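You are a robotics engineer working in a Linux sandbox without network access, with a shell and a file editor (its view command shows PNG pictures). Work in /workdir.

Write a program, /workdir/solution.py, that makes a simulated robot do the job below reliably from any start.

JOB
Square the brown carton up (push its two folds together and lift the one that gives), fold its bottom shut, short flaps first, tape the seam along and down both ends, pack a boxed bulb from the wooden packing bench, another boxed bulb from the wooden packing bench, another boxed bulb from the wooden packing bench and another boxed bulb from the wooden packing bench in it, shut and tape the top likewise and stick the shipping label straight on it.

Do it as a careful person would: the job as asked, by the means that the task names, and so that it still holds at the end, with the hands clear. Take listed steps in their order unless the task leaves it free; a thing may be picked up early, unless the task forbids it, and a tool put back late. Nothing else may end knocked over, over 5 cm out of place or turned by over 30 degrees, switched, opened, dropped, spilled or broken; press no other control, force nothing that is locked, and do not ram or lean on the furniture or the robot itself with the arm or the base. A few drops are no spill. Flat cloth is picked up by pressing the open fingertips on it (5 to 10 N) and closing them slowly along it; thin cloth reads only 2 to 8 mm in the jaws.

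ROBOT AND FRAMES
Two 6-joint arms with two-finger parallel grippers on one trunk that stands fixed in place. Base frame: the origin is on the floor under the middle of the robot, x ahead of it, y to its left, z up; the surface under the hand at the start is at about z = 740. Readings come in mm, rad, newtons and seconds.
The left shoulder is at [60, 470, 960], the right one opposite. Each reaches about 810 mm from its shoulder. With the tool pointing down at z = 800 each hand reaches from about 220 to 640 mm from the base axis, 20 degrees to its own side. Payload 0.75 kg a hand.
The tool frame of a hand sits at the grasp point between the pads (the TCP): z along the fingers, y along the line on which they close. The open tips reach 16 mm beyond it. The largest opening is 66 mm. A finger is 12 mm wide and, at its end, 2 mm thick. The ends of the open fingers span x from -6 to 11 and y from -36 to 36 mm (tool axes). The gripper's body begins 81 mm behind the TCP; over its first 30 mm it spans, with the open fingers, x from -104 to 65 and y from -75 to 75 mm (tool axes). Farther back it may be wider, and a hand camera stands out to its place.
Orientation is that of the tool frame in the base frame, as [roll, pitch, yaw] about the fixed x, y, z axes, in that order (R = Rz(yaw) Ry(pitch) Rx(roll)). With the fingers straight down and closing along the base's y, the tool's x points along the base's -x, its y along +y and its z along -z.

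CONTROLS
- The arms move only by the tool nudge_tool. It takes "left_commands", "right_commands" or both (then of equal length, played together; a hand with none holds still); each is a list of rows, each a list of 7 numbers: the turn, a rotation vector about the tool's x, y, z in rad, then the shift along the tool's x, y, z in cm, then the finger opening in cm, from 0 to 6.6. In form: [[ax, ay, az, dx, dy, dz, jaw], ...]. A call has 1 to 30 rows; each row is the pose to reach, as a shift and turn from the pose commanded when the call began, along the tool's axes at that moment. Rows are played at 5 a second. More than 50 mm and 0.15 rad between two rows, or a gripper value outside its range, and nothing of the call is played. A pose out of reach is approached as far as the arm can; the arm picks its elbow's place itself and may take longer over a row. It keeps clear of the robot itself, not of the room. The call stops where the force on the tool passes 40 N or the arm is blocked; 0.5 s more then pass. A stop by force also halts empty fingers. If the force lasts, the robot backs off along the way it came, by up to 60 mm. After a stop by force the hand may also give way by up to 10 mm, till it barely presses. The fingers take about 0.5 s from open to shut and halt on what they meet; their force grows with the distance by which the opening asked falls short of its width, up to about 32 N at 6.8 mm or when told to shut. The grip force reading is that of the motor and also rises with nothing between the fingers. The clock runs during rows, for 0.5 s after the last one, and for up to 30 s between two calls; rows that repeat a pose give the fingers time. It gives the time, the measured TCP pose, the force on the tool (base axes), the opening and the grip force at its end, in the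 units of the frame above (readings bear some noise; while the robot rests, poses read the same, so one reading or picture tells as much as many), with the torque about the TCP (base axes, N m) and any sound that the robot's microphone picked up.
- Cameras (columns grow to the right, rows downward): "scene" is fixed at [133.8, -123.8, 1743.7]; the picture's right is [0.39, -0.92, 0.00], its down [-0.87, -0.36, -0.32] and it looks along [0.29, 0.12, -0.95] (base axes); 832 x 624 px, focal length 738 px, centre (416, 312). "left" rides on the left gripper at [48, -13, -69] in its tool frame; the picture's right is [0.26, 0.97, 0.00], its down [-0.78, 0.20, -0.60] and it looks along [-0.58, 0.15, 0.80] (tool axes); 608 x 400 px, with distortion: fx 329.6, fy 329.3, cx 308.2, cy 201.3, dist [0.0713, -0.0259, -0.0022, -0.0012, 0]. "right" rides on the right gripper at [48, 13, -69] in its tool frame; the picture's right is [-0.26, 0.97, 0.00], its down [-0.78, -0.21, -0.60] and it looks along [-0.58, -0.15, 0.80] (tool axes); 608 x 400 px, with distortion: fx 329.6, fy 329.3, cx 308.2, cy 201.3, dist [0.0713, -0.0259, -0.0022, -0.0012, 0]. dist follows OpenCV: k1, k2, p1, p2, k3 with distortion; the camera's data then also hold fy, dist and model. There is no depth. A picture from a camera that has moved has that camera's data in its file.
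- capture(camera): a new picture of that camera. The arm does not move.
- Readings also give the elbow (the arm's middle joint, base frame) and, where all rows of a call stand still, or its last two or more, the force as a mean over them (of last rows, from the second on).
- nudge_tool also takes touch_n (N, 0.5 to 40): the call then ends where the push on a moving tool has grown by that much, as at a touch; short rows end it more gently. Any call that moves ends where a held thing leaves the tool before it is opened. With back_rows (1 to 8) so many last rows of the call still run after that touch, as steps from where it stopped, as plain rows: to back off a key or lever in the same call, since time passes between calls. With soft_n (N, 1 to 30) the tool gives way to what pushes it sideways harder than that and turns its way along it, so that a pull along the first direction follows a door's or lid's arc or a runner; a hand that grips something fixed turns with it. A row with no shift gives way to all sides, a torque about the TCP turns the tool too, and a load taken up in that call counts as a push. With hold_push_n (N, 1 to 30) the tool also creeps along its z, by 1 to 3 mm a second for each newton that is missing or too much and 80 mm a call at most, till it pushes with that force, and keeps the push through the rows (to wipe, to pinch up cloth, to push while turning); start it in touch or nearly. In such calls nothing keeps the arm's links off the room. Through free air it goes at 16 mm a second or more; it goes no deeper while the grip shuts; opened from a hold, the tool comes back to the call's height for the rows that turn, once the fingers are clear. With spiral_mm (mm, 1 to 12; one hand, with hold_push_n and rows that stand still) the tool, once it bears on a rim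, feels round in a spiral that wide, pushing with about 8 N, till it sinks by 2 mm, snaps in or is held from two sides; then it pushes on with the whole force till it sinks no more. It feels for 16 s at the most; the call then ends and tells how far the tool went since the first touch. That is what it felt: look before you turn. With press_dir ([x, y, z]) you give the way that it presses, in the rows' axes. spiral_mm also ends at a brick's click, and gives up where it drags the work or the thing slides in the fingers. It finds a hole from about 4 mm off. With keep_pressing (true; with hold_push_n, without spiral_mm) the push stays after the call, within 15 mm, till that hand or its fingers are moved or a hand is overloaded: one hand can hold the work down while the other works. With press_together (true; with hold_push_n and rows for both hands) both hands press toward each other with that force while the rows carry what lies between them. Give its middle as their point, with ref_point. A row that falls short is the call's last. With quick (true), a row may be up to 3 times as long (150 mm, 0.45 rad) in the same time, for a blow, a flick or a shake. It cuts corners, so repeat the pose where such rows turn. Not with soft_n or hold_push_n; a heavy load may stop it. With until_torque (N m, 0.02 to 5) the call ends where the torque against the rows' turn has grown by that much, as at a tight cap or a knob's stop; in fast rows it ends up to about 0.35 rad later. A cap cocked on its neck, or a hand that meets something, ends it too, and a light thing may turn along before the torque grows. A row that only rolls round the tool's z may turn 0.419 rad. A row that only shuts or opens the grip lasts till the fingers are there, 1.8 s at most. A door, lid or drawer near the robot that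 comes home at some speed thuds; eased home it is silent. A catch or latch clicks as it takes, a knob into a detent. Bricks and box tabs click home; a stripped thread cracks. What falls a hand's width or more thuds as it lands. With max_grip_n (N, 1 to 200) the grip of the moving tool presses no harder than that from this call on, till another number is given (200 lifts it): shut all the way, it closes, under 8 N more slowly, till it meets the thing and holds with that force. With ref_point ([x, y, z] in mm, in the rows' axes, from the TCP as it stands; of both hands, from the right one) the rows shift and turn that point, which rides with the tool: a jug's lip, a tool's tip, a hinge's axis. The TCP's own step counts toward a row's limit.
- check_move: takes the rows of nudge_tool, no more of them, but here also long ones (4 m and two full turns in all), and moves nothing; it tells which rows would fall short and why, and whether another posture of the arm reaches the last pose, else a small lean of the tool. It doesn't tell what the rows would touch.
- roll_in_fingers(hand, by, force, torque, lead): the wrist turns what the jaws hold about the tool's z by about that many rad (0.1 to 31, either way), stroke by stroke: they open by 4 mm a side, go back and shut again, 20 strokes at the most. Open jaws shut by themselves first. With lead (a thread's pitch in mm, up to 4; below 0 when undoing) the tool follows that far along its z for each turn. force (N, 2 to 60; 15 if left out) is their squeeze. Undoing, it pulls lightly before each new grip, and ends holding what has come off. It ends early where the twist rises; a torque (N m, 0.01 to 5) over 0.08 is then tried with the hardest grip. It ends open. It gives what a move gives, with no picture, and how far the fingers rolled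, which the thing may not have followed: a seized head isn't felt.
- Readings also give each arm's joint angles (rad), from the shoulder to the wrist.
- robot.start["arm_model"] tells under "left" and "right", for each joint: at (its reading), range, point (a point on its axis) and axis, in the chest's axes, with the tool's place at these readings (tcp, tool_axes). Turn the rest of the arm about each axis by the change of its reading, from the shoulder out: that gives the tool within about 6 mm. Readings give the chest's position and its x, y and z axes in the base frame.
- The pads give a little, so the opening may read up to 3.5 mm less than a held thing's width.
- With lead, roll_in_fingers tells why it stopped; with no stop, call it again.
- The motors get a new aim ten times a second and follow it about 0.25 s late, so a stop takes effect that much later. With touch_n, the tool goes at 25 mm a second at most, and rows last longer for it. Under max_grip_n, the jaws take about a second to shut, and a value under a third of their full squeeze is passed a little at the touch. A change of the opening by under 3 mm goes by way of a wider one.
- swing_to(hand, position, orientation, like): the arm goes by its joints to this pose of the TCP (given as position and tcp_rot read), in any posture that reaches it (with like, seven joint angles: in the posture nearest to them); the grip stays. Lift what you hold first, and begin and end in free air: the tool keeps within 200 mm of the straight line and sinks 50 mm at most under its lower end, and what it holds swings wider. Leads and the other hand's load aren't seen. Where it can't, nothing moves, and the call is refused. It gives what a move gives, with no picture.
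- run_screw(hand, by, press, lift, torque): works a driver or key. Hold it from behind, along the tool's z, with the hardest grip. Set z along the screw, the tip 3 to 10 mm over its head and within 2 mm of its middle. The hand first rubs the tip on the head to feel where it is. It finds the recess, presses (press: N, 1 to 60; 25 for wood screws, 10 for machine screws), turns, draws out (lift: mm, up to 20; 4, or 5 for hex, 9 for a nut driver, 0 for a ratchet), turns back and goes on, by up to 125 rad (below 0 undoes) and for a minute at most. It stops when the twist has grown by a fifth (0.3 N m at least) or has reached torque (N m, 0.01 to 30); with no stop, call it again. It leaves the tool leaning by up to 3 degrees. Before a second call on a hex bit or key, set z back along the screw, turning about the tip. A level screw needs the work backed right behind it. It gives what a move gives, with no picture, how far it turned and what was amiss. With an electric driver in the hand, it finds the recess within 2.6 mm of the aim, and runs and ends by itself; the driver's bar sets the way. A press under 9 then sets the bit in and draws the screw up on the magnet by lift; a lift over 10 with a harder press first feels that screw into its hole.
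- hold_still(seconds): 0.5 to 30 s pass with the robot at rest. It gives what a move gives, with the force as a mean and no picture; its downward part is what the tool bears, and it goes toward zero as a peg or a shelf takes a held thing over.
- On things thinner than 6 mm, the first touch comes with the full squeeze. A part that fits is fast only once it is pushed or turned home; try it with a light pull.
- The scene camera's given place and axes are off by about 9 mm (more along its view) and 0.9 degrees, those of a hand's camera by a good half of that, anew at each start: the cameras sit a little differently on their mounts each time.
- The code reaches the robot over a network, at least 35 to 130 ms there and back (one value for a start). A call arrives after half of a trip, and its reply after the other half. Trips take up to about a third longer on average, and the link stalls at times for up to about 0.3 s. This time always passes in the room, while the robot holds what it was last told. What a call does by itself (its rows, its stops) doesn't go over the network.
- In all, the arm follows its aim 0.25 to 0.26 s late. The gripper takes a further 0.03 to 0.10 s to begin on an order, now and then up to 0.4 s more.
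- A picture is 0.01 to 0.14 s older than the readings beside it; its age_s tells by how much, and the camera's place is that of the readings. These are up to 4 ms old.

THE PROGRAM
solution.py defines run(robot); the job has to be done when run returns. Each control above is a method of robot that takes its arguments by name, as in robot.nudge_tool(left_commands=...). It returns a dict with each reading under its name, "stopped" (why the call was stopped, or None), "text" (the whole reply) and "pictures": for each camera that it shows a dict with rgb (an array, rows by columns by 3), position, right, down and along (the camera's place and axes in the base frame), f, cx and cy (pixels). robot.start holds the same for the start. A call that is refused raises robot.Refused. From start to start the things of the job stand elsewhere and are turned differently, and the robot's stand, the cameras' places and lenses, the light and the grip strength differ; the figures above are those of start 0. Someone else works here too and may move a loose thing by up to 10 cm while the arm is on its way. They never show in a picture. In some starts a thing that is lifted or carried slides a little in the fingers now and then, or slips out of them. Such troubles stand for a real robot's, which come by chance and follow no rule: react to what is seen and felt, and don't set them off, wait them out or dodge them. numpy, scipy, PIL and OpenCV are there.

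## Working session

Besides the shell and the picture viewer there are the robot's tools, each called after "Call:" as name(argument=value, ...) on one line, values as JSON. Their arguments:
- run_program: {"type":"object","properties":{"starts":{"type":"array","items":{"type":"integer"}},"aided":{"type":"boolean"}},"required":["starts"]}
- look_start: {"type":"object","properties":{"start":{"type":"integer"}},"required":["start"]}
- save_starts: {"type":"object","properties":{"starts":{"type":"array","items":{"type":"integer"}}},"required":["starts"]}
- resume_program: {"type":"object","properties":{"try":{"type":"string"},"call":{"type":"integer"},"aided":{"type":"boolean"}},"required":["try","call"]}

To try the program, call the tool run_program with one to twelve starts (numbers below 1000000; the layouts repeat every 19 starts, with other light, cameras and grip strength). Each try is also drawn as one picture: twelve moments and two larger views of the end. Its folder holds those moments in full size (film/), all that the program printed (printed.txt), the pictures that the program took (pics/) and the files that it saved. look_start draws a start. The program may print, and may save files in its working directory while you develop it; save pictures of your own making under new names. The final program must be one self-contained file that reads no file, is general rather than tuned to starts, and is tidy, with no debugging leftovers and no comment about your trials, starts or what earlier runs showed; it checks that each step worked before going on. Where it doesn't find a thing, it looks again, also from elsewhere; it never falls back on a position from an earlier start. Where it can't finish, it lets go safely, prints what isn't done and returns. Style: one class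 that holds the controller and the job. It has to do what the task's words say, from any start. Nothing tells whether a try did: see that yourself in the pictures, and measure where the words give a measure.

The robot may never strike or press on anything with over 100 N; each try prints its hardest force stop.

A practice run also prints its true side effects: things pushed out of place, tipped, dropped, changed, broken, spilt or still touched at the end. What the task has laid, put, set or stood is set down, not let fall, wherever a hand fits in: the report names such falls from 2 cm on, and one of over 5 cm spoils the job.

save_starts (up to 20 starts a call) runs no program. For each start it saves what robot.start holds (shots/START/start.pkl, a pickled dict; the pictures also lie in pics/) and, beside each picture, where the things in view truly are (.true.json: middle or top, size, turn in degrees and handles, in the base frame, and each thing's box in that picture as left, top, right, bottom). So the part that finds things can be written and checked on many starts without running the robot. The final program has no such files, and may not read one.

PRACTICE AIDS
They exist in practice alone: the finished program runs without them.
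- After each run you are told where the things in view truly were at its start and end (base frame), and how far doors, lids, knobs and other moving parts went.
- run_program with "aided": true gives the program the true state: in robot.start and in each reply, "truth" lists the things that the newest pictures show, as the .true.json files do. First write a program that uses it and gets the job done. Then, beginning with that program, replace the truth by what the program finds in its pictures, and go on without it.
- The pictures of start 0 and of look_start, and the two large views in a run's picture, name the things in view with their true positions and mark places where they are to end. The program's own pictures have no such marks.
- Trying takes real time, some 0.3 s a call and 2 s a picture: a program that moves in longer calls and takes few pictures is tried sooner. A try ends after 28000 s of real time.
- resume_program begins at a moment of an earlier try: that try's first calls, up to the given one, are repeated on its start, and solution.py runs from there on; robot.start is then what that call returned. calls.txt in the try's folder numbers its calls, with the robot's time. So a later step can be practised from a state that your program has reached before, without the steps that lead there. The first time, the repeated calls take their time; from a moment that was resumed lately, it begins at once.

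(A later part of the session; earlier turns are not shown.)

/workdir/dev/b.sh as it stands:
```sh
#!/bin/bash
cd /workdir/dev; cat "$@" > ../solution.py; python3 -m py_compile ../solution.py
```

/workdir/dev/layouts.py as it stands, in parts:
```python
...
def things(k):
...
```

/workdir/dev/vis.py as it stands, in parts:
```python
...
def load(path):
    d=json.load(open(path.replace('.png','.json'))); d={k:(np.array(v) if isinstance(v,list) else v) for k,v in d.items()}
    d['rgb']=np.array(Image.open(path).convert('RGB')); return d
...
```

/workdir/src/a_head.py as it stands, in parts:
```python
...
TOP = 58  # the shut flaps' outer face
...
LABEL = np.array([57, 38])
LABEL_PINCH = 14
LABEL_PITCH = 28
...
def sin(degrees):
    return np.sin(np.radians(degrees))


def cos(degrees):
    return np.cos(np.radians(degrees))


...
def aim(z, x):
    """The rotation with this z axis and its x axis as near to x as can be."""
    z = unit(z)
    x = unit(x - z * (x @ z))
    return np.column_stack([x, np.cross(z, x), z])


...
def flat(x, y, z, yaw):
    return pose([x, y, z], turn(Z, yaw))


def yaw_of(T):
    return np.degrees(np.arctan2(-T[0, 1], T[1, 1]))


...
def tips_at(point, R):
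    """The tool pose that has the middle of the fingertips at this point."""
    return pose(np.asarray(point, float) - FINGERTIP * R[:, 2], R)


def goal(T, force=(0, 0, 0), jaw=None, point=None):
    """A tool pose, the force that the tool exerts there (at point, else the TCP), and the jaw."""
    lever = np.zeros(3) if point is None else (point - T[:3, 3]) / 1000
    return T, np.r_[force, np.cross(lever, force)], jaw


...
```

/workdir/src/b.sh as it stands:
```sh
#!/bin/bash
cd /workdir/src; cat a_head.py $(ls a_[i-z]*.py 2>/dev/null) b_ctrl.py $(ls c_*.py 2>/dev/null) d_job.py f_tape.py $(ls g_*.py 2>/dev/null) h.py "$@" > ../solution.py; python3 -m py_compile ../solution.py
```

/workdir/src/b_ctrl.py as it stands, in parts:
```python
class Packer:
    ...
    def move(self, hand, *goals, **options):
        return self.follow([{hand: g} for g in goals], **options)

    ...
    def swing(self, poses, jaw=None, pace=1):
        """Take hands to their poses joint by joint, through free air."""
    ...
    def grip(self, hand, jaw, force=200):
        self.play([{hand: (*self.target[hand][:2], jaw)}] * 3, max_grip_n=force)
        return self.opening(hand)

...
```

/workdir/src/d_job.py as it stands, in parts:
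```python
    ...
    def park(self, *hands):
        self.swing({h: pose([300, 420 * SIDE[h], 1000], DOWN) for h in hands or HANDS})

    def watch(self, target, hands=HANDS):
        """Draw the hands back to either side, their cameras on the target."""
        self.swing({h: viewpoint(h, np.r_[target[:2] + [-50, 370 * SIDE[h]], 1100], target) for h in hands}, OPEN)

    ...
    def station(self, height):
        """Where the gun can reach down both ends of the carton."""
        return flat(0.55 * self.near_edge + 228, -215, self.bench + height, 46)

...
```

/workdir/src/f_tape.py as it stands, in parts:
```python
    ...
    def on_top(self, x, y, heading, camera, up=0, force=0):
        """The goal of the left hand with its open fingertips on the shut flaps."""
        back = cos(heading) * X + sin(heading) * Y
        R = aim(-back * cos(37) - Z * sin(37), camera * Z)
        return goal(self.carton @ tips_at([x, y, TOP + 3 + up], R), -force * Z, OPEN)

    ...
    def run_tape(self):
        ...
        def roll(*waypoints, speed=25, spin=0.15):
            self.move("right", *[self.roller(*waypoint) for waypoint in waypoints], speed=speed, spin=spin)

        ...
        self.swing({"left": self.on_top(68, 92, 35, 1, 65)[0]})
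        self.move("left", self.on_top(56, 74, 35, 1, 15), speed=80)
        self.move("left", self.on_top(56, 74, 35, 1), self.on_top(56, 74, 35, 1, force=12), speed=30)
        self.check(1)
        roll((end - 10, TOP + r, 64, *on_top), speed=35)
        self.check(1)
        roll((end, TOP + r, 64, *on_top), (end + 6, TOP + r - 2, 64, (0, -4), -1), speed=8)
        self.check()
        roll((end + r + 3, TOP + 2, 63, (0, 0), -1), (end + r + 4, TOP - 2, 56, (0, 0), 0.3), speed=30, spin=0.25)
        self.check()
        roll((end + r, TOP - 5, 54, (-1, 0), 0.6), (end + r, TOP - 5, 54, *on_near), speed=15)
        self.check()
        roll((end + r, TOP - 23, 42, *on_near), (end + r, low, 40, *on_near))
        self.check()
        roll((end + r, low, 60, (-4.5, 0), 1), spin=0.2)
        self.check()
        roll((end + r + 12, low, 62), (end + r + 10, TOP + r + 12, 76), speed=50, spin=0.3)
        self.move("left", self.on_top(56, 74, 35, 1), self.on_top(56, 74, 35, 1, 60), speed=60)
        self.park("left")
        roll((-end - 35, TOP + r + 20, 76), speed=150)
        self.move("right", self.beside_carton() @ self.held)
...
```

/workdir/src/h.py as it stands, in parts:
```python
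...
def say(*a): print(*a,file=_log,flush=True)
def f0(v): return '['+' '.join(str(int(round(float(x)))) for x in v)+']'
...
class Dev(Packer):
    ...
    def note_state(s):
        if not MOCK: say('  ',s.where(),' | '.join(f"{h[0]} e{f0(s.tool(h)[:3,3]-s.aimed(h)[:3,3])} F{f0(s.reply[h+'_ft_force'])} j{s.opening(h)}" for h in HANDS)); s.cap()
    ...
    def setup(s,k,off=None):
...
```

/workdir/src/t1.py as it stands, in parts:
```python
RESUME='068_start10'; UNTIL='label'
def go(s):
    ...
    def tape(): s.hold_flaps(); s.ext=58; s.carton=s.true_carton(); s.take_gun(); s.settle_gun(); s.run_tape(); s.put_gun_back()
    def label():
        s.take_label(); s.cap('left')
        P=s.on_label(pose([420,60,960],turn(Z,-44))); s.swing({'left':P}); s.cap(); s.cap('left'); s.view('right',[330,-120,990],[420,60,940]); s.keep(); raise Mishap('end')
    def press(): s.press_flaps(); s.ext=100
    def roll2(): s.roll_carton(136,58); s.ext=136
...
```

View /tmp/m.png

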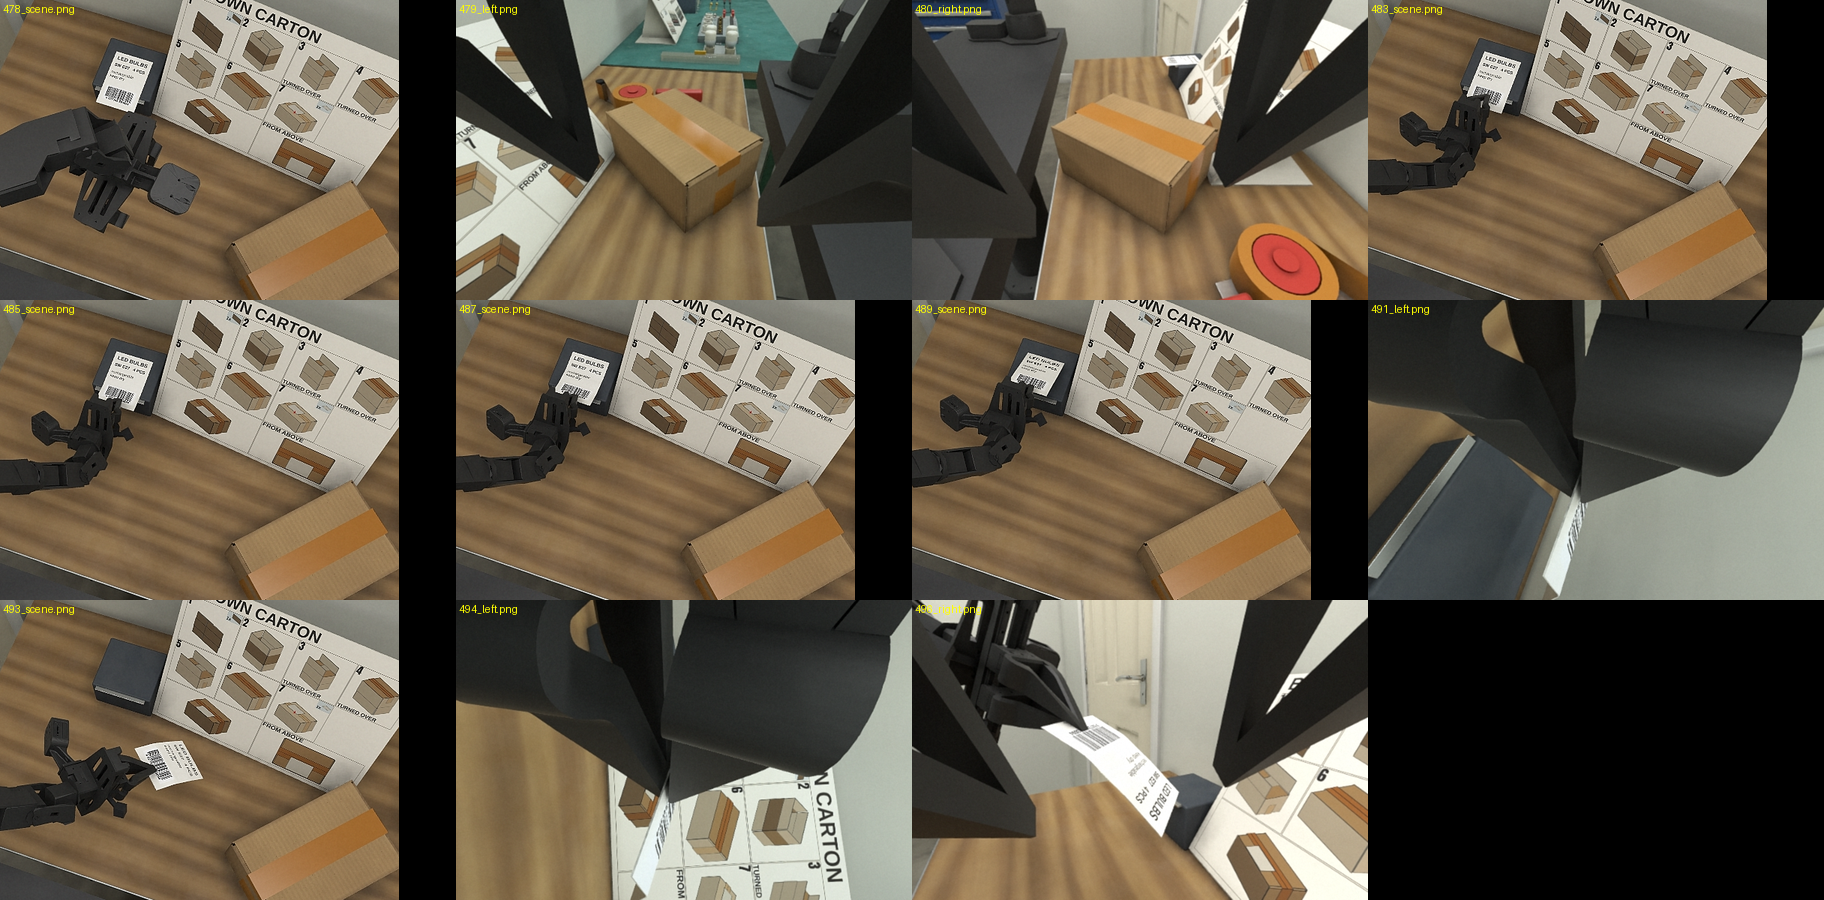

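```bash
cd /workdir; python3 - <<'E'
import cv2,json,numpy as np
out=[]
for n in ('478_scene','493_scene'):
    f=f'runs/069_start10/pics/{n}'; c=json.load(open(f+'.json')); im=cv2.imread(f+'.png')
    R=np.array([c['right'],c['down'],c['along']]); p=np.array(c['position'])
    xs,ys=np.meshgrid(np.arange(690,490,-.4),np.arange(310,120,-.4),indexing='ij')
    P=(np.stack([xs,ys,815+0*xs],-1)-p)@R.T
    w=cv2.remap(im,(P[...,0]/P[...,2]*c['f']+c['cx']-.5).astype('f4'),(P[...,1]/P[...,2]*c['f']+c['cy']-.5).astype('f4'),cv2.INTER_CUBIC)
    for x in range(500,690,20): cv2.putText(w,str(x),(0,int((690-x)/.4)),0,.35,(0,255,255)); cv2.line(w,(25,int((690-x)/.4)),(60,int((690-x)/.4)),(0,255,255))
    out.append(w)
a=cv2.rotate(cv2.imread('runs/069_start10/pics/479_left.png'),cv2.ROTATE_180)[100:330,180:430]; a=cv2.resize(a,(544,500),interpolation=cv2.INTER_CUBIC)
cv2.imwrite('/tmp/m.png',np.hstack(out+[a]))
E
```

```text
(no output)
```

View /tmp/m.png

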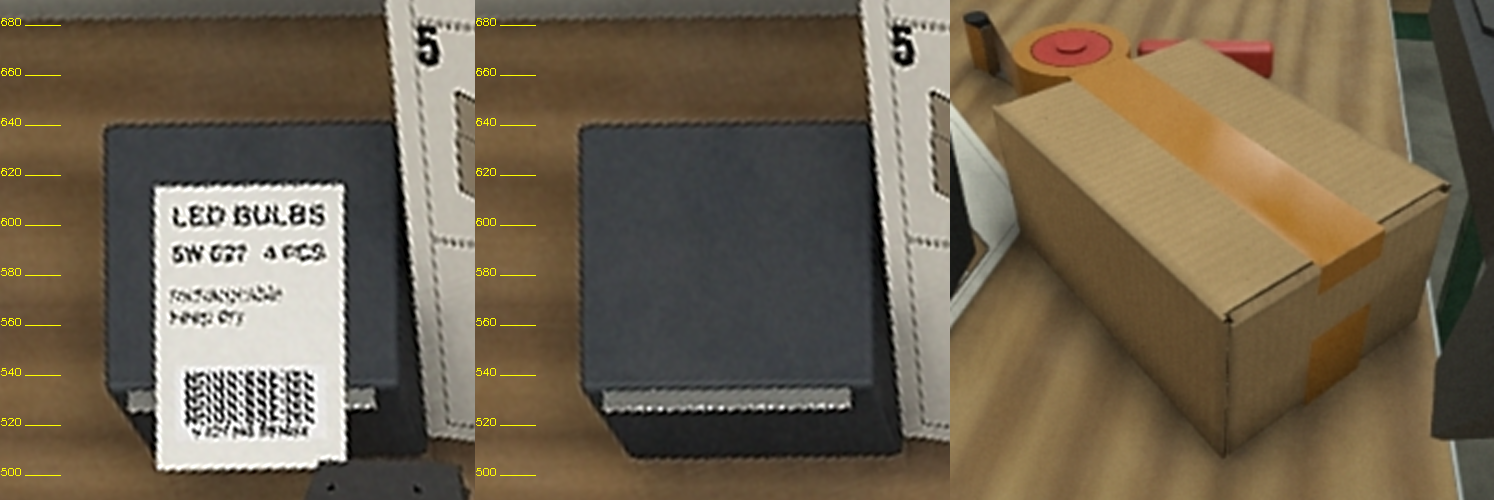

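```bash
cd /workdir; python3 - <<'E'
import cv2
a=cv2.resize(cv2.imread('runs/069_start10/pics/493_scene.png')[250:345,340:490],None,fx=5,fy=5,interpolation=cv2.INTER_CUBIC)
b=cv2.resize(cv2.rotate(cv2.imread('runs/069_start10/pics/496_right.png'),cv2.ROTATE_180)[110:229,130:330],None,fx=4,fy=4,interpolation=cv2.INTER_CUBIC)[:475]
import numpy as np
cv2.imwrite('/tmp/m.png',np.hstack([a,b]))
E
grep -n " 10[12][0-9]\.[0-9] s" runs/069_start10/calls.txt | tr '\n' ';'
```

```text
418:418 1014.4 s nudge_tool;419:419 1019.6 s nudge_tool;420:420 1019.8 s capture;421:421 1019.9 s capture;422:422 1020.1 s capture;423:423 1026.0 s nudge_tool;424:424 1028.5 s nudge_tool;425:425 1028.7 s capture;
```

View /tmp/m.png

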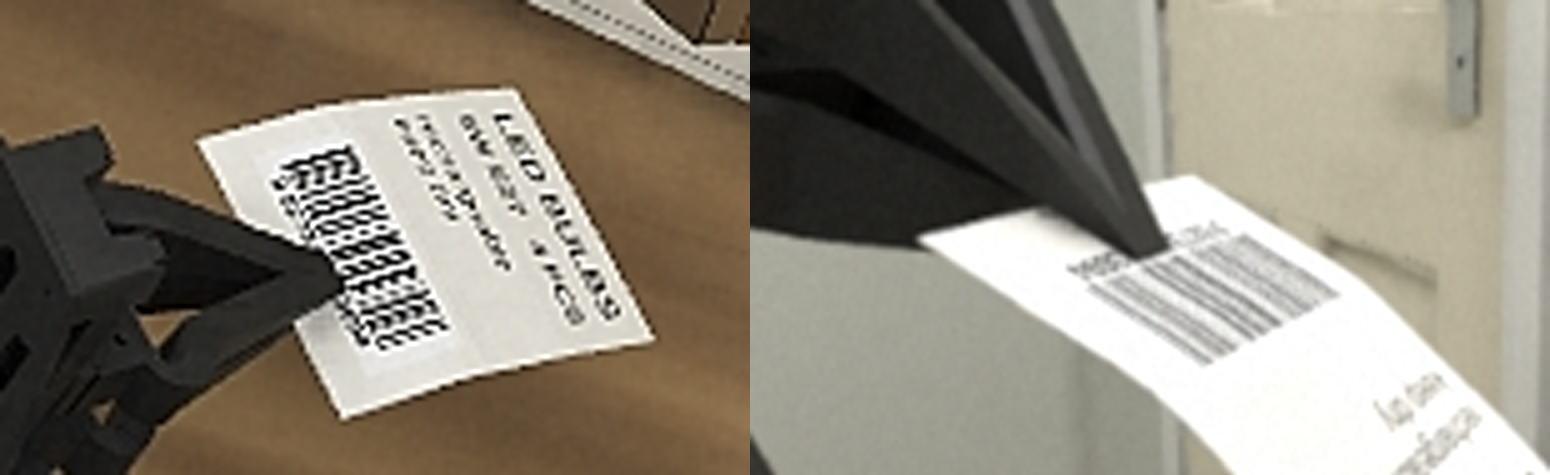

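```bash
cd /workdir; python3 - <<'E'
import cv2,numpy as np
a=cv2.imread('runs/069_start10/film.png')[600:,:640]
b=cv2.resize(cv2.imread('runs/061_start10/pics/000_scene.png')[170:330,500:760],None,fx=2.5,fy=2.5,interpolation=cv2.INTER_CUBIC)
cv2.imwrite('/tmp/m.png',np.hstack([a,b]))
E
```

```text
(no output)
```

View /tmp/m.png

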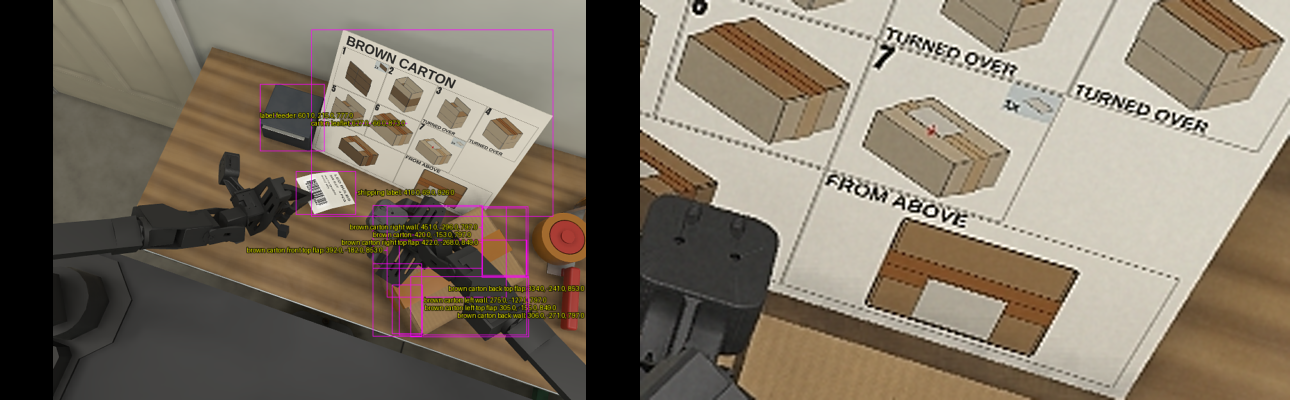

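```bash
cd /workdir/src; cat > g_label.py <<'E'

    # ------------------------------------------------------------------ the label

    def on_label(self, label, along=0, up=0, jaw=None):
        """The left hand's goal with the label's near end between its fingertips."""
        R = aim(X * cos(LABEL_PITCH) - Z * sin(LABEL_PITCH), -Y)
        return goal(label @ tips_at([LABEL_PINCH - LABEL[0] + along, 0, up], R), jaw=jaw)

    def take_label(self):
        """Lift the label's free end with one finger, pinch it and peel it off the feeder."""
        self.swing({"left": self.on_label(self.label, -45, 50)[0]}, 30)
        self.move("left", self.on_label(self.label, -25), self.on_label(self.label), speed=50)
        self.move("left", self.on_label(self.label, 0, 2, 14), self.on_label(self.label, 2, 12, 8), speed=15)
        self.note_state()
        self.grip("left", 0)
        self.note_state()
        self.move("left", self.on_label(self.label, 12, 52), speed=30)
        self.move("left", self.on_label(self.label, 5, 130), speed=70)

    def stick_label(self):
        """Lay the label on a flap, far end first; hold it there while the fingers leave; press it on."""
        across = 35
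        label = self.carton @ flat(across, 0, TOP, -90)

        def pressing(y, jaw, up=0, force=0):
            return (*self.on_top(across, y, -90, -1, up, force)[:2], jaw)

        def press(y, jaw):
            self.move("right", pressing(y, jaw, 12), speed=90)
            self.move("right", pressing(y, jaw), pressing(y, jaw, force=10), speed=30)

        self.swing({"left": self.on_label(label, 30, 125)[0], "right": pressing(-150, 50, 60)[0]})
        self.move("left", self.on_label(label, 31, 80), speed=60)
        self.note_state()
        self.move("left", self.on_label(label, 30, 68), speed=15)
        self.note_state()
        self.move("left", *[self.on_label(label, 100 * (1 - cos(a)) + 2, 100 * sin(a)) for a in (35, 25, 15, 8)], speed=25)
        self.note_state()
        press(-25, 50)
        self.note_state()
        self.grip("left", 14)
        self.note_state()
        self.move("left", self.on_label(label, -25, 22), speed=20)
        self.note_state()
        self.move("left", self.on_label(label, -70, 70), speed=80)
        self.note_state()
        self.park("left")
        last = -25, 50
        for spot in ((-45, 60), (-45, 20), (0, 20), (0, 60), (45, 60), (45, 20)):
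            self.move("right", pressing(*last, 12), speed=60)
            press(*spot)
            last = spot
        self.move("right", pressing(*last, 60), speed=80)
E
python3 - <<'E'
s=open('a_head.py').read()
s=s.replace("LABEL_PINCH = 14","LABEL_PINCH = 12")
open('a_head.py','w').write(s)
s=open('t1.py').read()
a=s.index("    def label():"); b=s.index("    def press():")
s=s[:a]+"    def label(): s.take_label(); s.stick_label()\n"+s[b:]
open('t1.py','w').write(s)
s=open('f_tape.py').read()
s=s.replace("(end + r + 4, TOP - 2, 56, (0, 0), 0.3), speed=30","(end + r + 5, TOP - 6, 56, (0, 0), 0.3), speed=30")
s=s.replace("roll((end + r, TOP - 5, 54, (-1, 0), 0.6), (end + r, TOP - 5, 54, *on_near), speed=15)","roll((end + r + 1, TOP - 15, 54, (-1, 0), 0.5), (end + r, TOP - 20, 52, *on_near), speed=12)")
s=s.replace("(end + r, TOP - 23, 42, *on_near)","(end + r, TOP - 30, 43, *on_near)")
open('f_tape.py','w').write(s)
E
./b.sh t1.py;  python3 ../dev/mock.py 10 | grep -v '^==' | tail -n +6 | head -20
```

```text
  ! take_label:715 left feeder -5
  ! take_label:716 left feeder -6
UNREACHABLE left 4 14 [353 -160 913] [ 0.64 -0.61 -0.47] wrist 536.0
  ! stick_label:740 left joints [ 1.24  0.81  1.09 -1.51  0.44 -3.04] [ 1.27  0.83  1.26 -1.14  0.46  3.02]
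ABORT a pose is out of reach
^^^^^^^^^^^^^^^^^^^^^^^^^^^^^^^^^^^^^^^^^^^^^^^^^^^^^^^^^^^^^^^^^^^^^^^^^^^^^^^^^^^^^^^
  File "solution.py", line 305, in move
    return self.follow([{hand: g} for g in goals], **options)
           ~~~~~~~~~~~^^^^^^^^^^^^^^^^^^^^^^^^^^^^^^^^^^^^^^^
  File "solution.py", line 302, in follow
    return self.play(steps, **options)
           ~~~~~~~~~^^^^^^^^^^^^^^^^^^
  File "solution.py", line 830, in play
    return super().play(steps,**kw)
           ~~~~~~~~~~~~^^^^^^^^^^^^
  File "solution.py", line 264, in play
    raise Mishap("a pose is out of reach")
s.Mishap: a pose is out of reach

ABORT a pose is out of reach
```

```bash
cd /workdir/src; sed -i 's/Z \* sin(LABEL_PITCH), -Y)/Z * sin(LABEL_PITCH), Y)/' g_label.py; cat > t3.py <<'E'
def go(s):
  for k in (10,0,1,2,3,5,6,8,11,16,17):
    s.setup(k); s.bulbs=[]; s.ext=58; s.carton=s.station(58); s.watch(s.carton[:3,3]); say(k,f0(s.label[:3,3]),round(yaw_of(s.label)))
    try: s.take_label(); s.stick_label()
    except Mishap as e: say(e)
E
./b.sh t3.py;  python3 ../dev/mock.py 10 | grep -v 'feeder -\?[0-7]$' | head -50
```

```text
10 [575 215 815] 0
0 [575 115 815] 0
  ! stick_label:735 right leaflet -2
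  ! press:732 right leaflet 7
1 [641 73 815] 17
  ! take_label:718 left joints [ 0.92  1.19  0.69 -1.16  1.12  0.12] [ 0.92  1.19  0.69 -1.16  1.12  0.12]
  ! take_label:720 left joints [ 0.9   1.14  0.65 -1.16  1.12  0.02] [ 0.91  1.18  0.68 -1.13  1.14  0.1 ]
2 [609 80 815] -14
3 [662 191 815] 13
5 [642 151 815] 5
6 [635 73 815] -5
  ! stick_label:735 right leaflet -2
  ! press:732 right leaflet 7
8 [678 167 815] 1
11 [645 216 815] -8
16 [631 99 815] 23
  ! take_label:718 left joints [ 0.91  1.16  0.73 -1.16  1.2   0.18] [ 0.91  1.16  0.73 -1.16  1.2   0.18]
17 [607 145 815] 25
mock done 418 calls 803 s
```

```bash
cd /workdir/src; python3 - <<'E'
s=open('g_label.py').read()
a=s.index("        def pressing"); b=s.index("        self.move(\"left\", self.on_label(label, 31, 80)")
s=s[:a]+'''        def pressing(x, y, up=0, force=0):
            return self.on_top(across + x, y, 200, -1, up, force)

        def press(x, y):
            self.move("right", pressing(x, y, 14), speed=90)
            self.move("right", pressing(x, y), pressing(x, y, force=12), speed=30)

        self.swing({"left": self.on_label(label, 30, 125)[0], "right": pressing(-120, -90, 60)[0]}, None)
'''.replace(", None)",")")+s[b:]
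s=s.replace("press(-25, 50)","press(0, -19)")
a=s.index("        last = -25, 50")
s=s[:a]+'''        spots = (0, -19), (22, -14), (22, 20), (-26, 12), (-26, -22), (0, 17)
        for last, spot in zip(spots, spots[1:]):
            self.move("right", pressing(*last, 14), speed=60)
            press(*spot)
        self.move("right", pressing(*spots[-1], 70), speed=80)
'''
open('g_label.py','w').write(s)
E
./b.sh t3.py;  python3 ../dev/mock.py 10 | grep -v 'feeder -\?[0-7]$\|take_label' | head -50; sed -i "s/'068_start10'/'069_start10'/" t1.py;  ./b.sh t1.py; python3 - <<'E'
import pickle
S=pickle.load(open('/workdir/runs/069_start10/states.pkl','rb')); print([t for t in S if 855<t<905])
E
grep "tape2" ../runs/069_start10/log.txt
```

```text
10 [575 215 815] 0
  ! press:732 hands 23
  ! press:733 hands 26
  ! stick_label:744 hands 33
0 [575 115 815] 0
  ! press:732 hands 23
  ! press:733 hands 26
  ! stick_label:744 hands 33
1 [641 73 815] 17
  ! press:732 hands 23
  ! press:733 hands 26
  ! stick_label:744 hands 33
2 [609 80 815] -14
  ! press:732 hands 23
  ! press:733 hands 26
  ! stick_label:744 hands 33
3 [662 191 815] 13
  ! press:732 hands 23
  ! press:733 hands 26
  ! stick_label:744 hands 33
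5 [642 151 815] 5
  ! press:732 hands 23
  ! press:733 hands 26
  ! stick_label:744 hands 33
6 [635 73 815] -5
  ! press:732 hands 23
  ! press:733 hands 26
  ! stick_label:744 hands 33
8 [678 167 815] 1
  ! press:732 hands 23
  ! press:733 hands 26
  ! stick_label:744 hands 33
11 [645 216 815] -8
  ! press:732 hands 23
  ! press:733 hands 26
  ! stick_label:744 hands 33
16 [631 99 815] 23
  ! press:732 hands 23
  ! press:733 hands 26
  ! stick_label:744 hands 33
17 [607 145 815] 25
  ! press:732 hands 23
  ! press:733 hands 26
  ! stick_label:744 hands 33
mock done 385 calls 772 s
[856.7, 858.1, 860.8, 861.2, 864.3, 868.4, 875.4, 880.8, 883.2, 884.7, 889.5, 892.7, 899.4, 904.4]
== tape2 861.2
```

Call:
resume_program(try="069_start10", call=364, aided=true)

```text
start 10: the program ran to its end; ended at 1089 s after 103 calls; force stops 0; side effects: none; picture: runs/070_start10/film.png
truly, at the start (base frame, mm): brown carton middle [390.0, -40.0, 742.0], turned -90.0 degrees; boxed bulb middle [467.0, 173.0, 764.0], turned 148.0 degrees; brown carton inside top [340.0, -40.0, 823.0], turned -90.0 degrees; boxed bulb middle [309.0, 265.0, 764.0], turned -4.0 degrees; boxed bulb middle [435.0, 264.0, 764.0], turned 5.0 degrees; boxed bulb middle [303.0, 170.0, 764.0], turned 3.0 degrees; shipping label middle [575.0, 215.0, 815.0], turned -90.0 degrees; brown carton left bottom flap middle [298.0, 0.0, 748.0], turned to 0.0 degrees (shut 90.0, open 0.0); brown carton front bottom flap middle [294.0, -40.0, 742.0], turned to 0.0 degrees (shut 90.0, open 0.0); label feeder middle [601.0, 215.0, 777.0], turned -90.0 degrees; brown carton left wall middle [390.0, 0.0, 748.0], turned to 2.0 degrees (shut 90.0, open 0.0); brown carton back bottom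 flap middle [294.0, -200.0, 751.0], turned to 0.0 degrees (shut 90.0, open 0.0); brown carton back wall middle [390.0, -200.0, 751.0], turned to 178.0 degrees (shut 90.0, open 0.0); brown carton left top flap middle [482.0, 0.0, 748.0], turned to 0.0 degrees (shut 90.0, open 0.0); brown carton front top flap middle [486.0, -40.0, 742.0], turned to 0.0 degrees (shut 90.0, open 0.0); brown carton back top flap middle [486.0, -200.0, 751.0], turned to 0.0 degrees (shut 90.0, open 0.0)
truly, at the end (base frame, mm): brown carton middle [419.0, -151.0, 797.0], turned -44.0 degrees; shipping label middle [389.0, -185.0, 855.0], turned -134.0 degrees; brown carton left top flap middle [304.0, -154.0, 849.0], turned to 90.0 degrees (shut 90.0, open 0.0); red tape gun middle [427.0, -443.0, 769.0], turned 10.0 degrees; brown carton left wall middle [274.0, -126.0, 797.0], turned to 89.9 degrees (shut 90.0, open 0.0); brown carton right top flap middle [420.0, -267.0, 849.0], turned to 90.0 degrees (shut 90.0, open 0.0); brown carton back top flap middle [333.0, -240.0, 853.0], turned to 90.0 degrees (shut 90.0, open 0.0); brown carton front top flap middle [391.0, -181.0, 853.0], turned to 90.3 degrees (shut 90.0, open 0.0); brown carton back wall middle [305.0, -269.0, 797.0], turned to 90.1 degrees (shut 90.0, open 0.0); brown carton right wall middle [449.0, -295.0, 797.0], turned to 89.9 degrees (shut 90.0, open 0.0); carton leaflet middle [626.0, -66.0, 873.0], turned -97.0 degrees; label feeder middle [601.0, 215.0, 777.0], turned -90.0 degrees; clear fuse cover middle [365.0, -830.0, 760.0], turned 0.0 degrees
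truly, parts that move: brown carton left bottom flap turns from 90 (shut) to 0 (open) degrees: 0 at the start, 0 to 0 on the way, 0 at the end; brown carton front bottom flap turns from 90 (shut) to 0 (open) degrees: 0 at the start, 0 to 90 on the way, 90 at the end; brown carton left wall turns from 90 (shut) to 0 (open) degrees: 2 at the start, 2 to 90 on the way, 89.9 at the end; brown carton back bottom flap turns from 90 (shut) to 0 (open) degrees: 0 at the start, 0 to 90 on the way, 90 at the end; brown carton back wall turns from 90 (shut) to 0 (open) degrees: 178 at the start, 90 to 178 on the way, 90.1 at the end; brown carton left top flap turns from 90 (shut) to 0 (open) degrees: 0 at the start, 0 to 90 on the way, 90 at the end; brown carton front top flap turns from 90 (shut) to 0 (open) degrees: 0 at the start, 0 to 90.3 on the way, 90.3 at the end; brown carton back top flap turns from 90 (shut) to 0 (open) degrees: 0 at the start, 0 to 90.3 on the way, 90 at the end
```

```bash
cd /workdir; cat runs/070_start10/log.txt | grep -v "heard: rip" | cut -c1-200 | tail -n +7| head -60;  python3 dev/m.py last 4 0.9 380,200,800,520 $(ls runs/070_start10/pics | grep png | tail -10 | cut -c1-3)
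```

```text
   c [0 0 0] -0.1 roller [-3 -87 67] hang,pry,twist [76 -1 1] at [-236 33 -12] lean 69
   c [0 0 0] -0.1 roller [-7 -66 68] hang,pry,twist [77 -4 0] at [-235 33 -12] lean 65
   c [0 0 0] -0.1 roller [-9 108 67] hang,pry,twist [76 -6 0] at [-235 34 -12] lean 63
   c [0 0 0] -0.1 roller [-6 159 54] hang,pry,twist [78 2 0] at [-236 32 -13] lean 72
   c [0 0 0] -0.1 roller [-2 135 55] hang,pry,twist [78 2 0] at [-235 32 -13] lean 55
   c [0 0 0] -0.1 roller [3 136 36] hang,pry,twist [78 10 0] at [-238 33 -13] lean 54
   c [0 0 0] -0.1 roller [3 134 -1] hang,pry,twist [78 10 -1] at [-238 34 -13] lean 42
   >> heard: snap, rip, snap
   c [0 0 0] -0.0 roller [0 142 3] hang,pry,twist [77 10 -3] at [-237 33 -14] lean 61
   carton [362 -212 798] 46.0 moved [-0.  0. -0.] z 797.0 res 1.9 ['left', 'back', 'right']
== label 1019.4
   take_label:717 l e[0 0 -2] F[0 -1 -2] j8.8 | r e[0 0 3] F[1 -1 -1] j66.0
   T: label[576 215 822]y-90t0
   take_label:719 l e[1 -1 0] F[0 -1 0] j0.3 | r e[0 0 3] F[2 0 0] j66.0
   T: label[577 215 825]y-90t1
   stick_label:737 l e[-3 -2 2] F[0 0 1] j0.3 | r e[-1 0 -2] F[1 0 1] j66.0
   T: label[400 -201 905]y-134t42
   stick_label:739 l e[-3 -2 1] F[-1 0 1] j0.3 | r e[-1 0 -2] F[0 -1 1] j66.0
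   T: label[399 -200 892]y-134t42
   stick_label:741 l e[0 0 2] F[0 -2 1] j0.3 | r e[-2 0 -2] F[0 0 0] j66.0
   T: carton[419 -152 797]y-44t90 label[391 -187 865]y-134t0
   stick_label:743 l e[0 0 0] F[3 -4 0] j0.3 | r e[2 1 3] F[0 0 23] j66.0
   T: label[391 -186 864]y-134t1
   stick_label:745 l e[-1 0 -2] F[0 -1 0] j14.3 | r e[1 1 3] F[0 1 21] j66.0
   T: carton[419 -151 797]y-44t90 label[389 -185 859]y-134t0
   stick_label:747 l e[1 1 -8] F[2 -5 -2] j14.3 | r e[1 1 3] F[0 0 21] j66.0
   T: label[389 -185 856]y-134t0
   stick_label:749 l e[1 0 -6] F[1 -4 -1] j14.3 | r e[1 1 3] F[1 0 22] j66.0
   T: label[389 -185 855]y-134t0
   carton [362 -210 798] 46.0 moved [-0.8  1.2 -0. ] z 797.0 res 2.0 ['left', 'back', 'right']
(2188, 1080)
```

View /tmp/m.png

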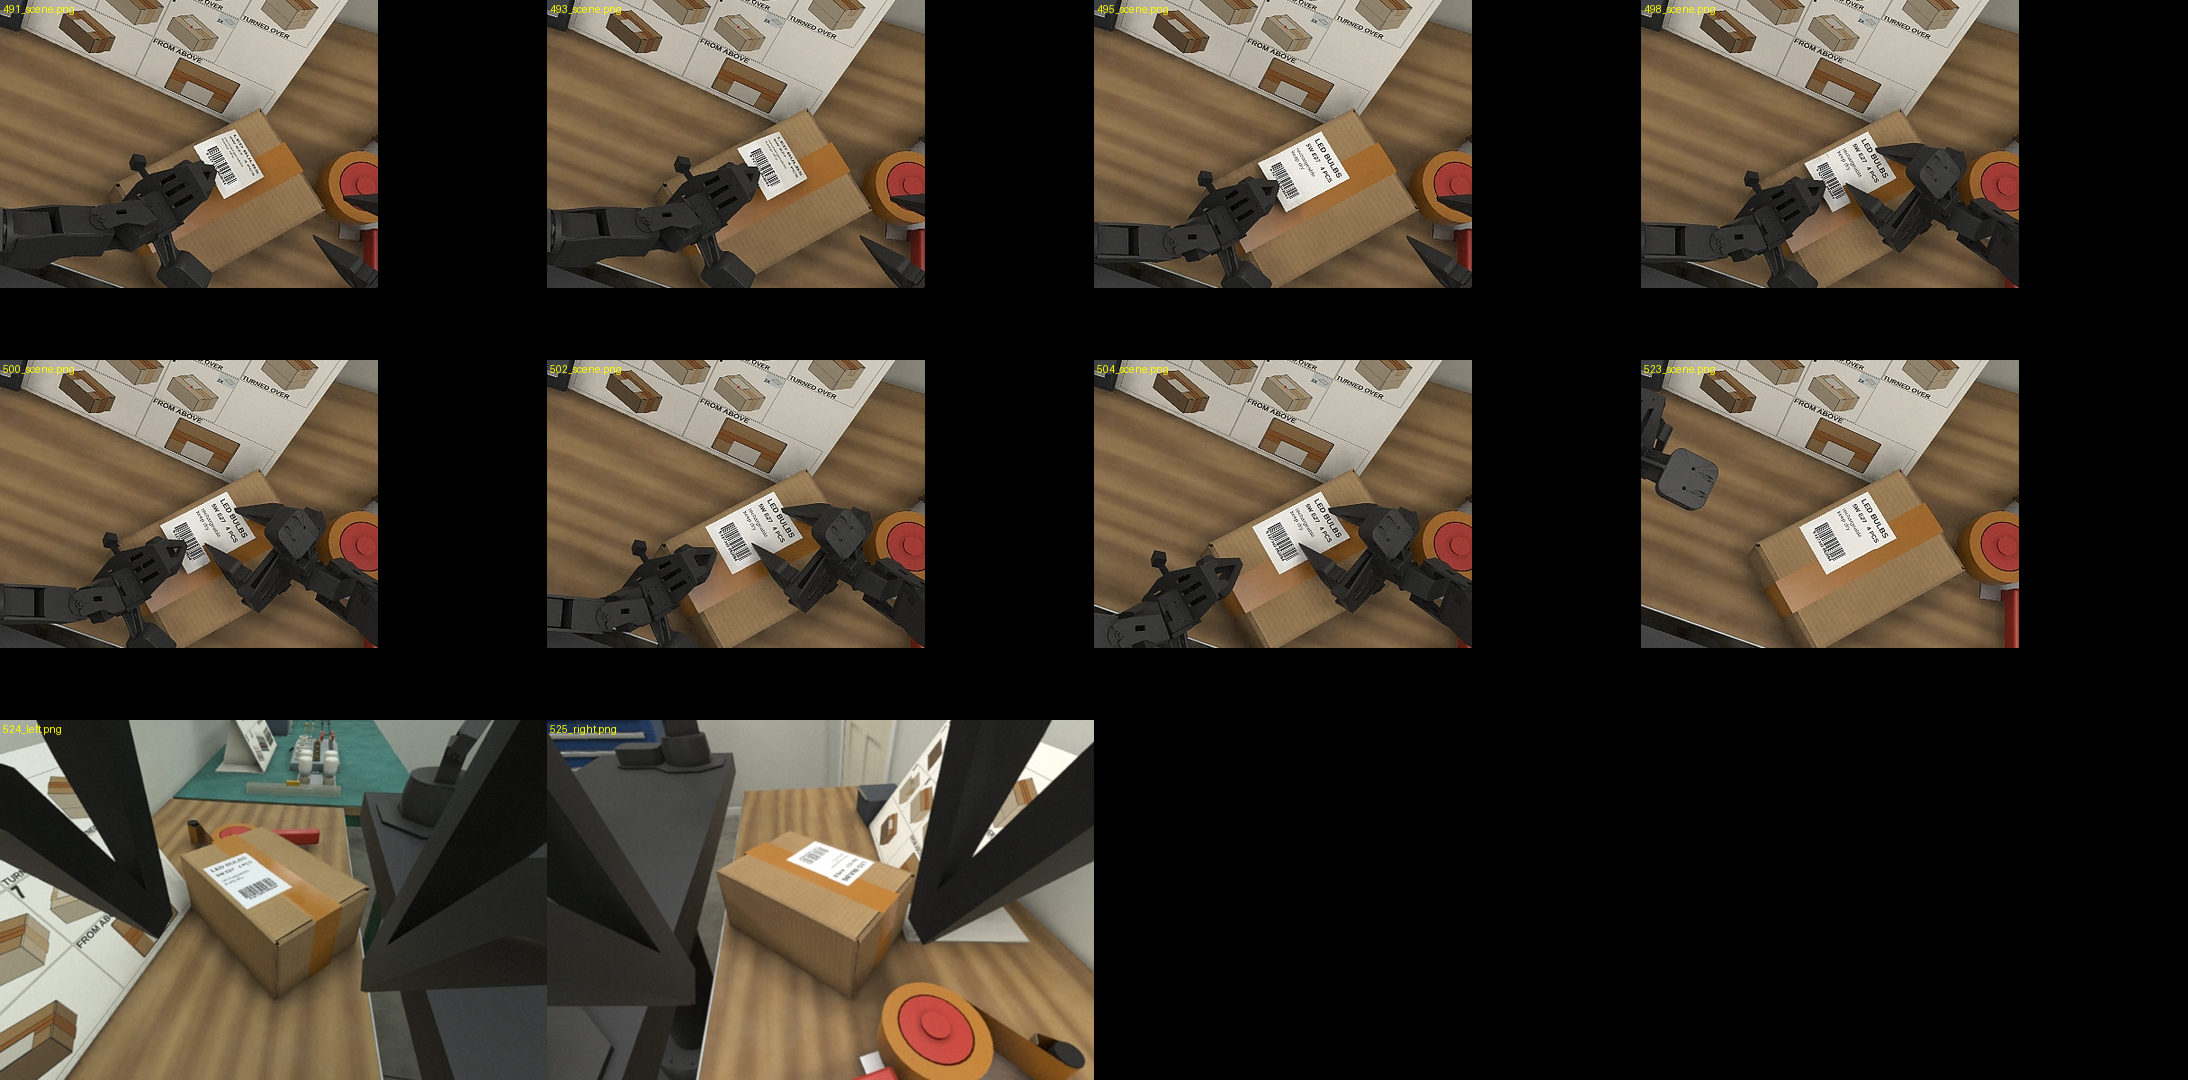

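```bash
cd /workdir; cp -r src src_truth_ok; python3 - <<'E'
import sys; sys.path.insert(0,'dev')
from layouts import things
import numpy as np
for k in range(19):
    o,b=things(k); print(k,[(int(t['centre'][0]),int(t['centre'][1]),int(t['yaw'])) for t in b], o['shipping label']['centre'][:2], o['shipping label']['yaw']+90)
E
python3 - <<'E'
import cv2,numpy as np
ims=[]
for k in range(19):
    im=cv2.resize(cv2.imread(f'/workdir/shots/{k}/pics/000_scene.png'),None,fx=.48,fy=.48,interpolation=cv2.INTER_AREA); cv2.putText(im,str(k),(3,16),0,.6,(0,255,255),2); ims.append(im)
ims.append(ims[0]*0)
cv2.imwrite('/tmp/m.png',np.vstack([np.hstack(ims[i:i+5]) for i in range(0,20,5)]))
E
```

```text
0 [(303, 70, 3), (407, 20, 178), (435, 164, 5), (309, 165, -4)] [575.0, 115.0] 0.0
1 [(332, 89, 18), (450, 80, -3), (504, -9, 21), (377, -29, 5)] [641.0, 73.0] 17.0
2 [(461, 110, 14), (470, 24, -4), (340, 5, 12), (347, 136, 22)] [609.0, 80.0] -14.0
3 [(343, 114, -3), (484, 110, -158), (476, 201, 13), (336, 201, 1)] [662.0, 191.0] 13.0
4 [(464, 43, -77), (435, 164, 5), (303, 70, 3), (309, 165, -4)] [575.0, 115.0] 0.0
5 [(351, 260, 4), (476, 115, -175), (342, 146, 3), (512, 252, -21)] [642.0, 151.0] 5.0
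6 [(496, 120, -8), (355, 16, -24), (365, 162, -30), (493, 8, 116)] [635.0, 73.0] -5.0
7 [(315, 192, -4), (428, 75, -78), (317, 74, -12), (434, 202, 3)] [562.0, 112.0] -3.0
8 [(342, 121, -4), (462, 106, 159), (369, 192, 1), (562, 208, 19)] [678.0, 167.0] 1.0
9 [(484, 74, 2), (463, 151, 1), (347, 85, 9), (347, 188, 23)] [589.0, 141.0] 1.0
10 [(467, 173, 148), (309, 265, -4), (435, 264, 5), (303, 170, 3)] [575.0, 215.0] 0.0
11 [(540, 179, -13), (335, 136, 0), (330, 241, 13), (494, 77, 58)] [645.0, 216.0] -8.0
12 [(532, 24, -5), (382, 34, -2), (364, 146, -30), (488, 128, 17)] [629.0, 134.0] -1.0
13 [(496, 71, 21), (340, 120, 18), (337, 257, -4), (521, 216, 13)] [631.0, 168.0] -7.0
14 [(353, 120, 3), (536, 111, -102), (485, 214, 5), (359, 215, -4)] [625.0, 165.0] 0.0
15 [(435, 164, 5), (450, 67, -64), (309, 165, -4), (303, 70, 3)] [575.0, 115.0] 0.0
16 [(362, 162, 22), (339, 10, -18), (497, 162, 4), (468, 17, 167)] [631.0, 99.0] 23.0
17 [(477, 20, -82), (469, 205, -20), (339, 158, -6), (337, 81, -7)] [607.0, 145.0] 25.0
18 [(309, 165, -4), (303, 70, 3), (435, 164, 5), (455, 55, 78)] [575.0, 115.0] 0.0
```

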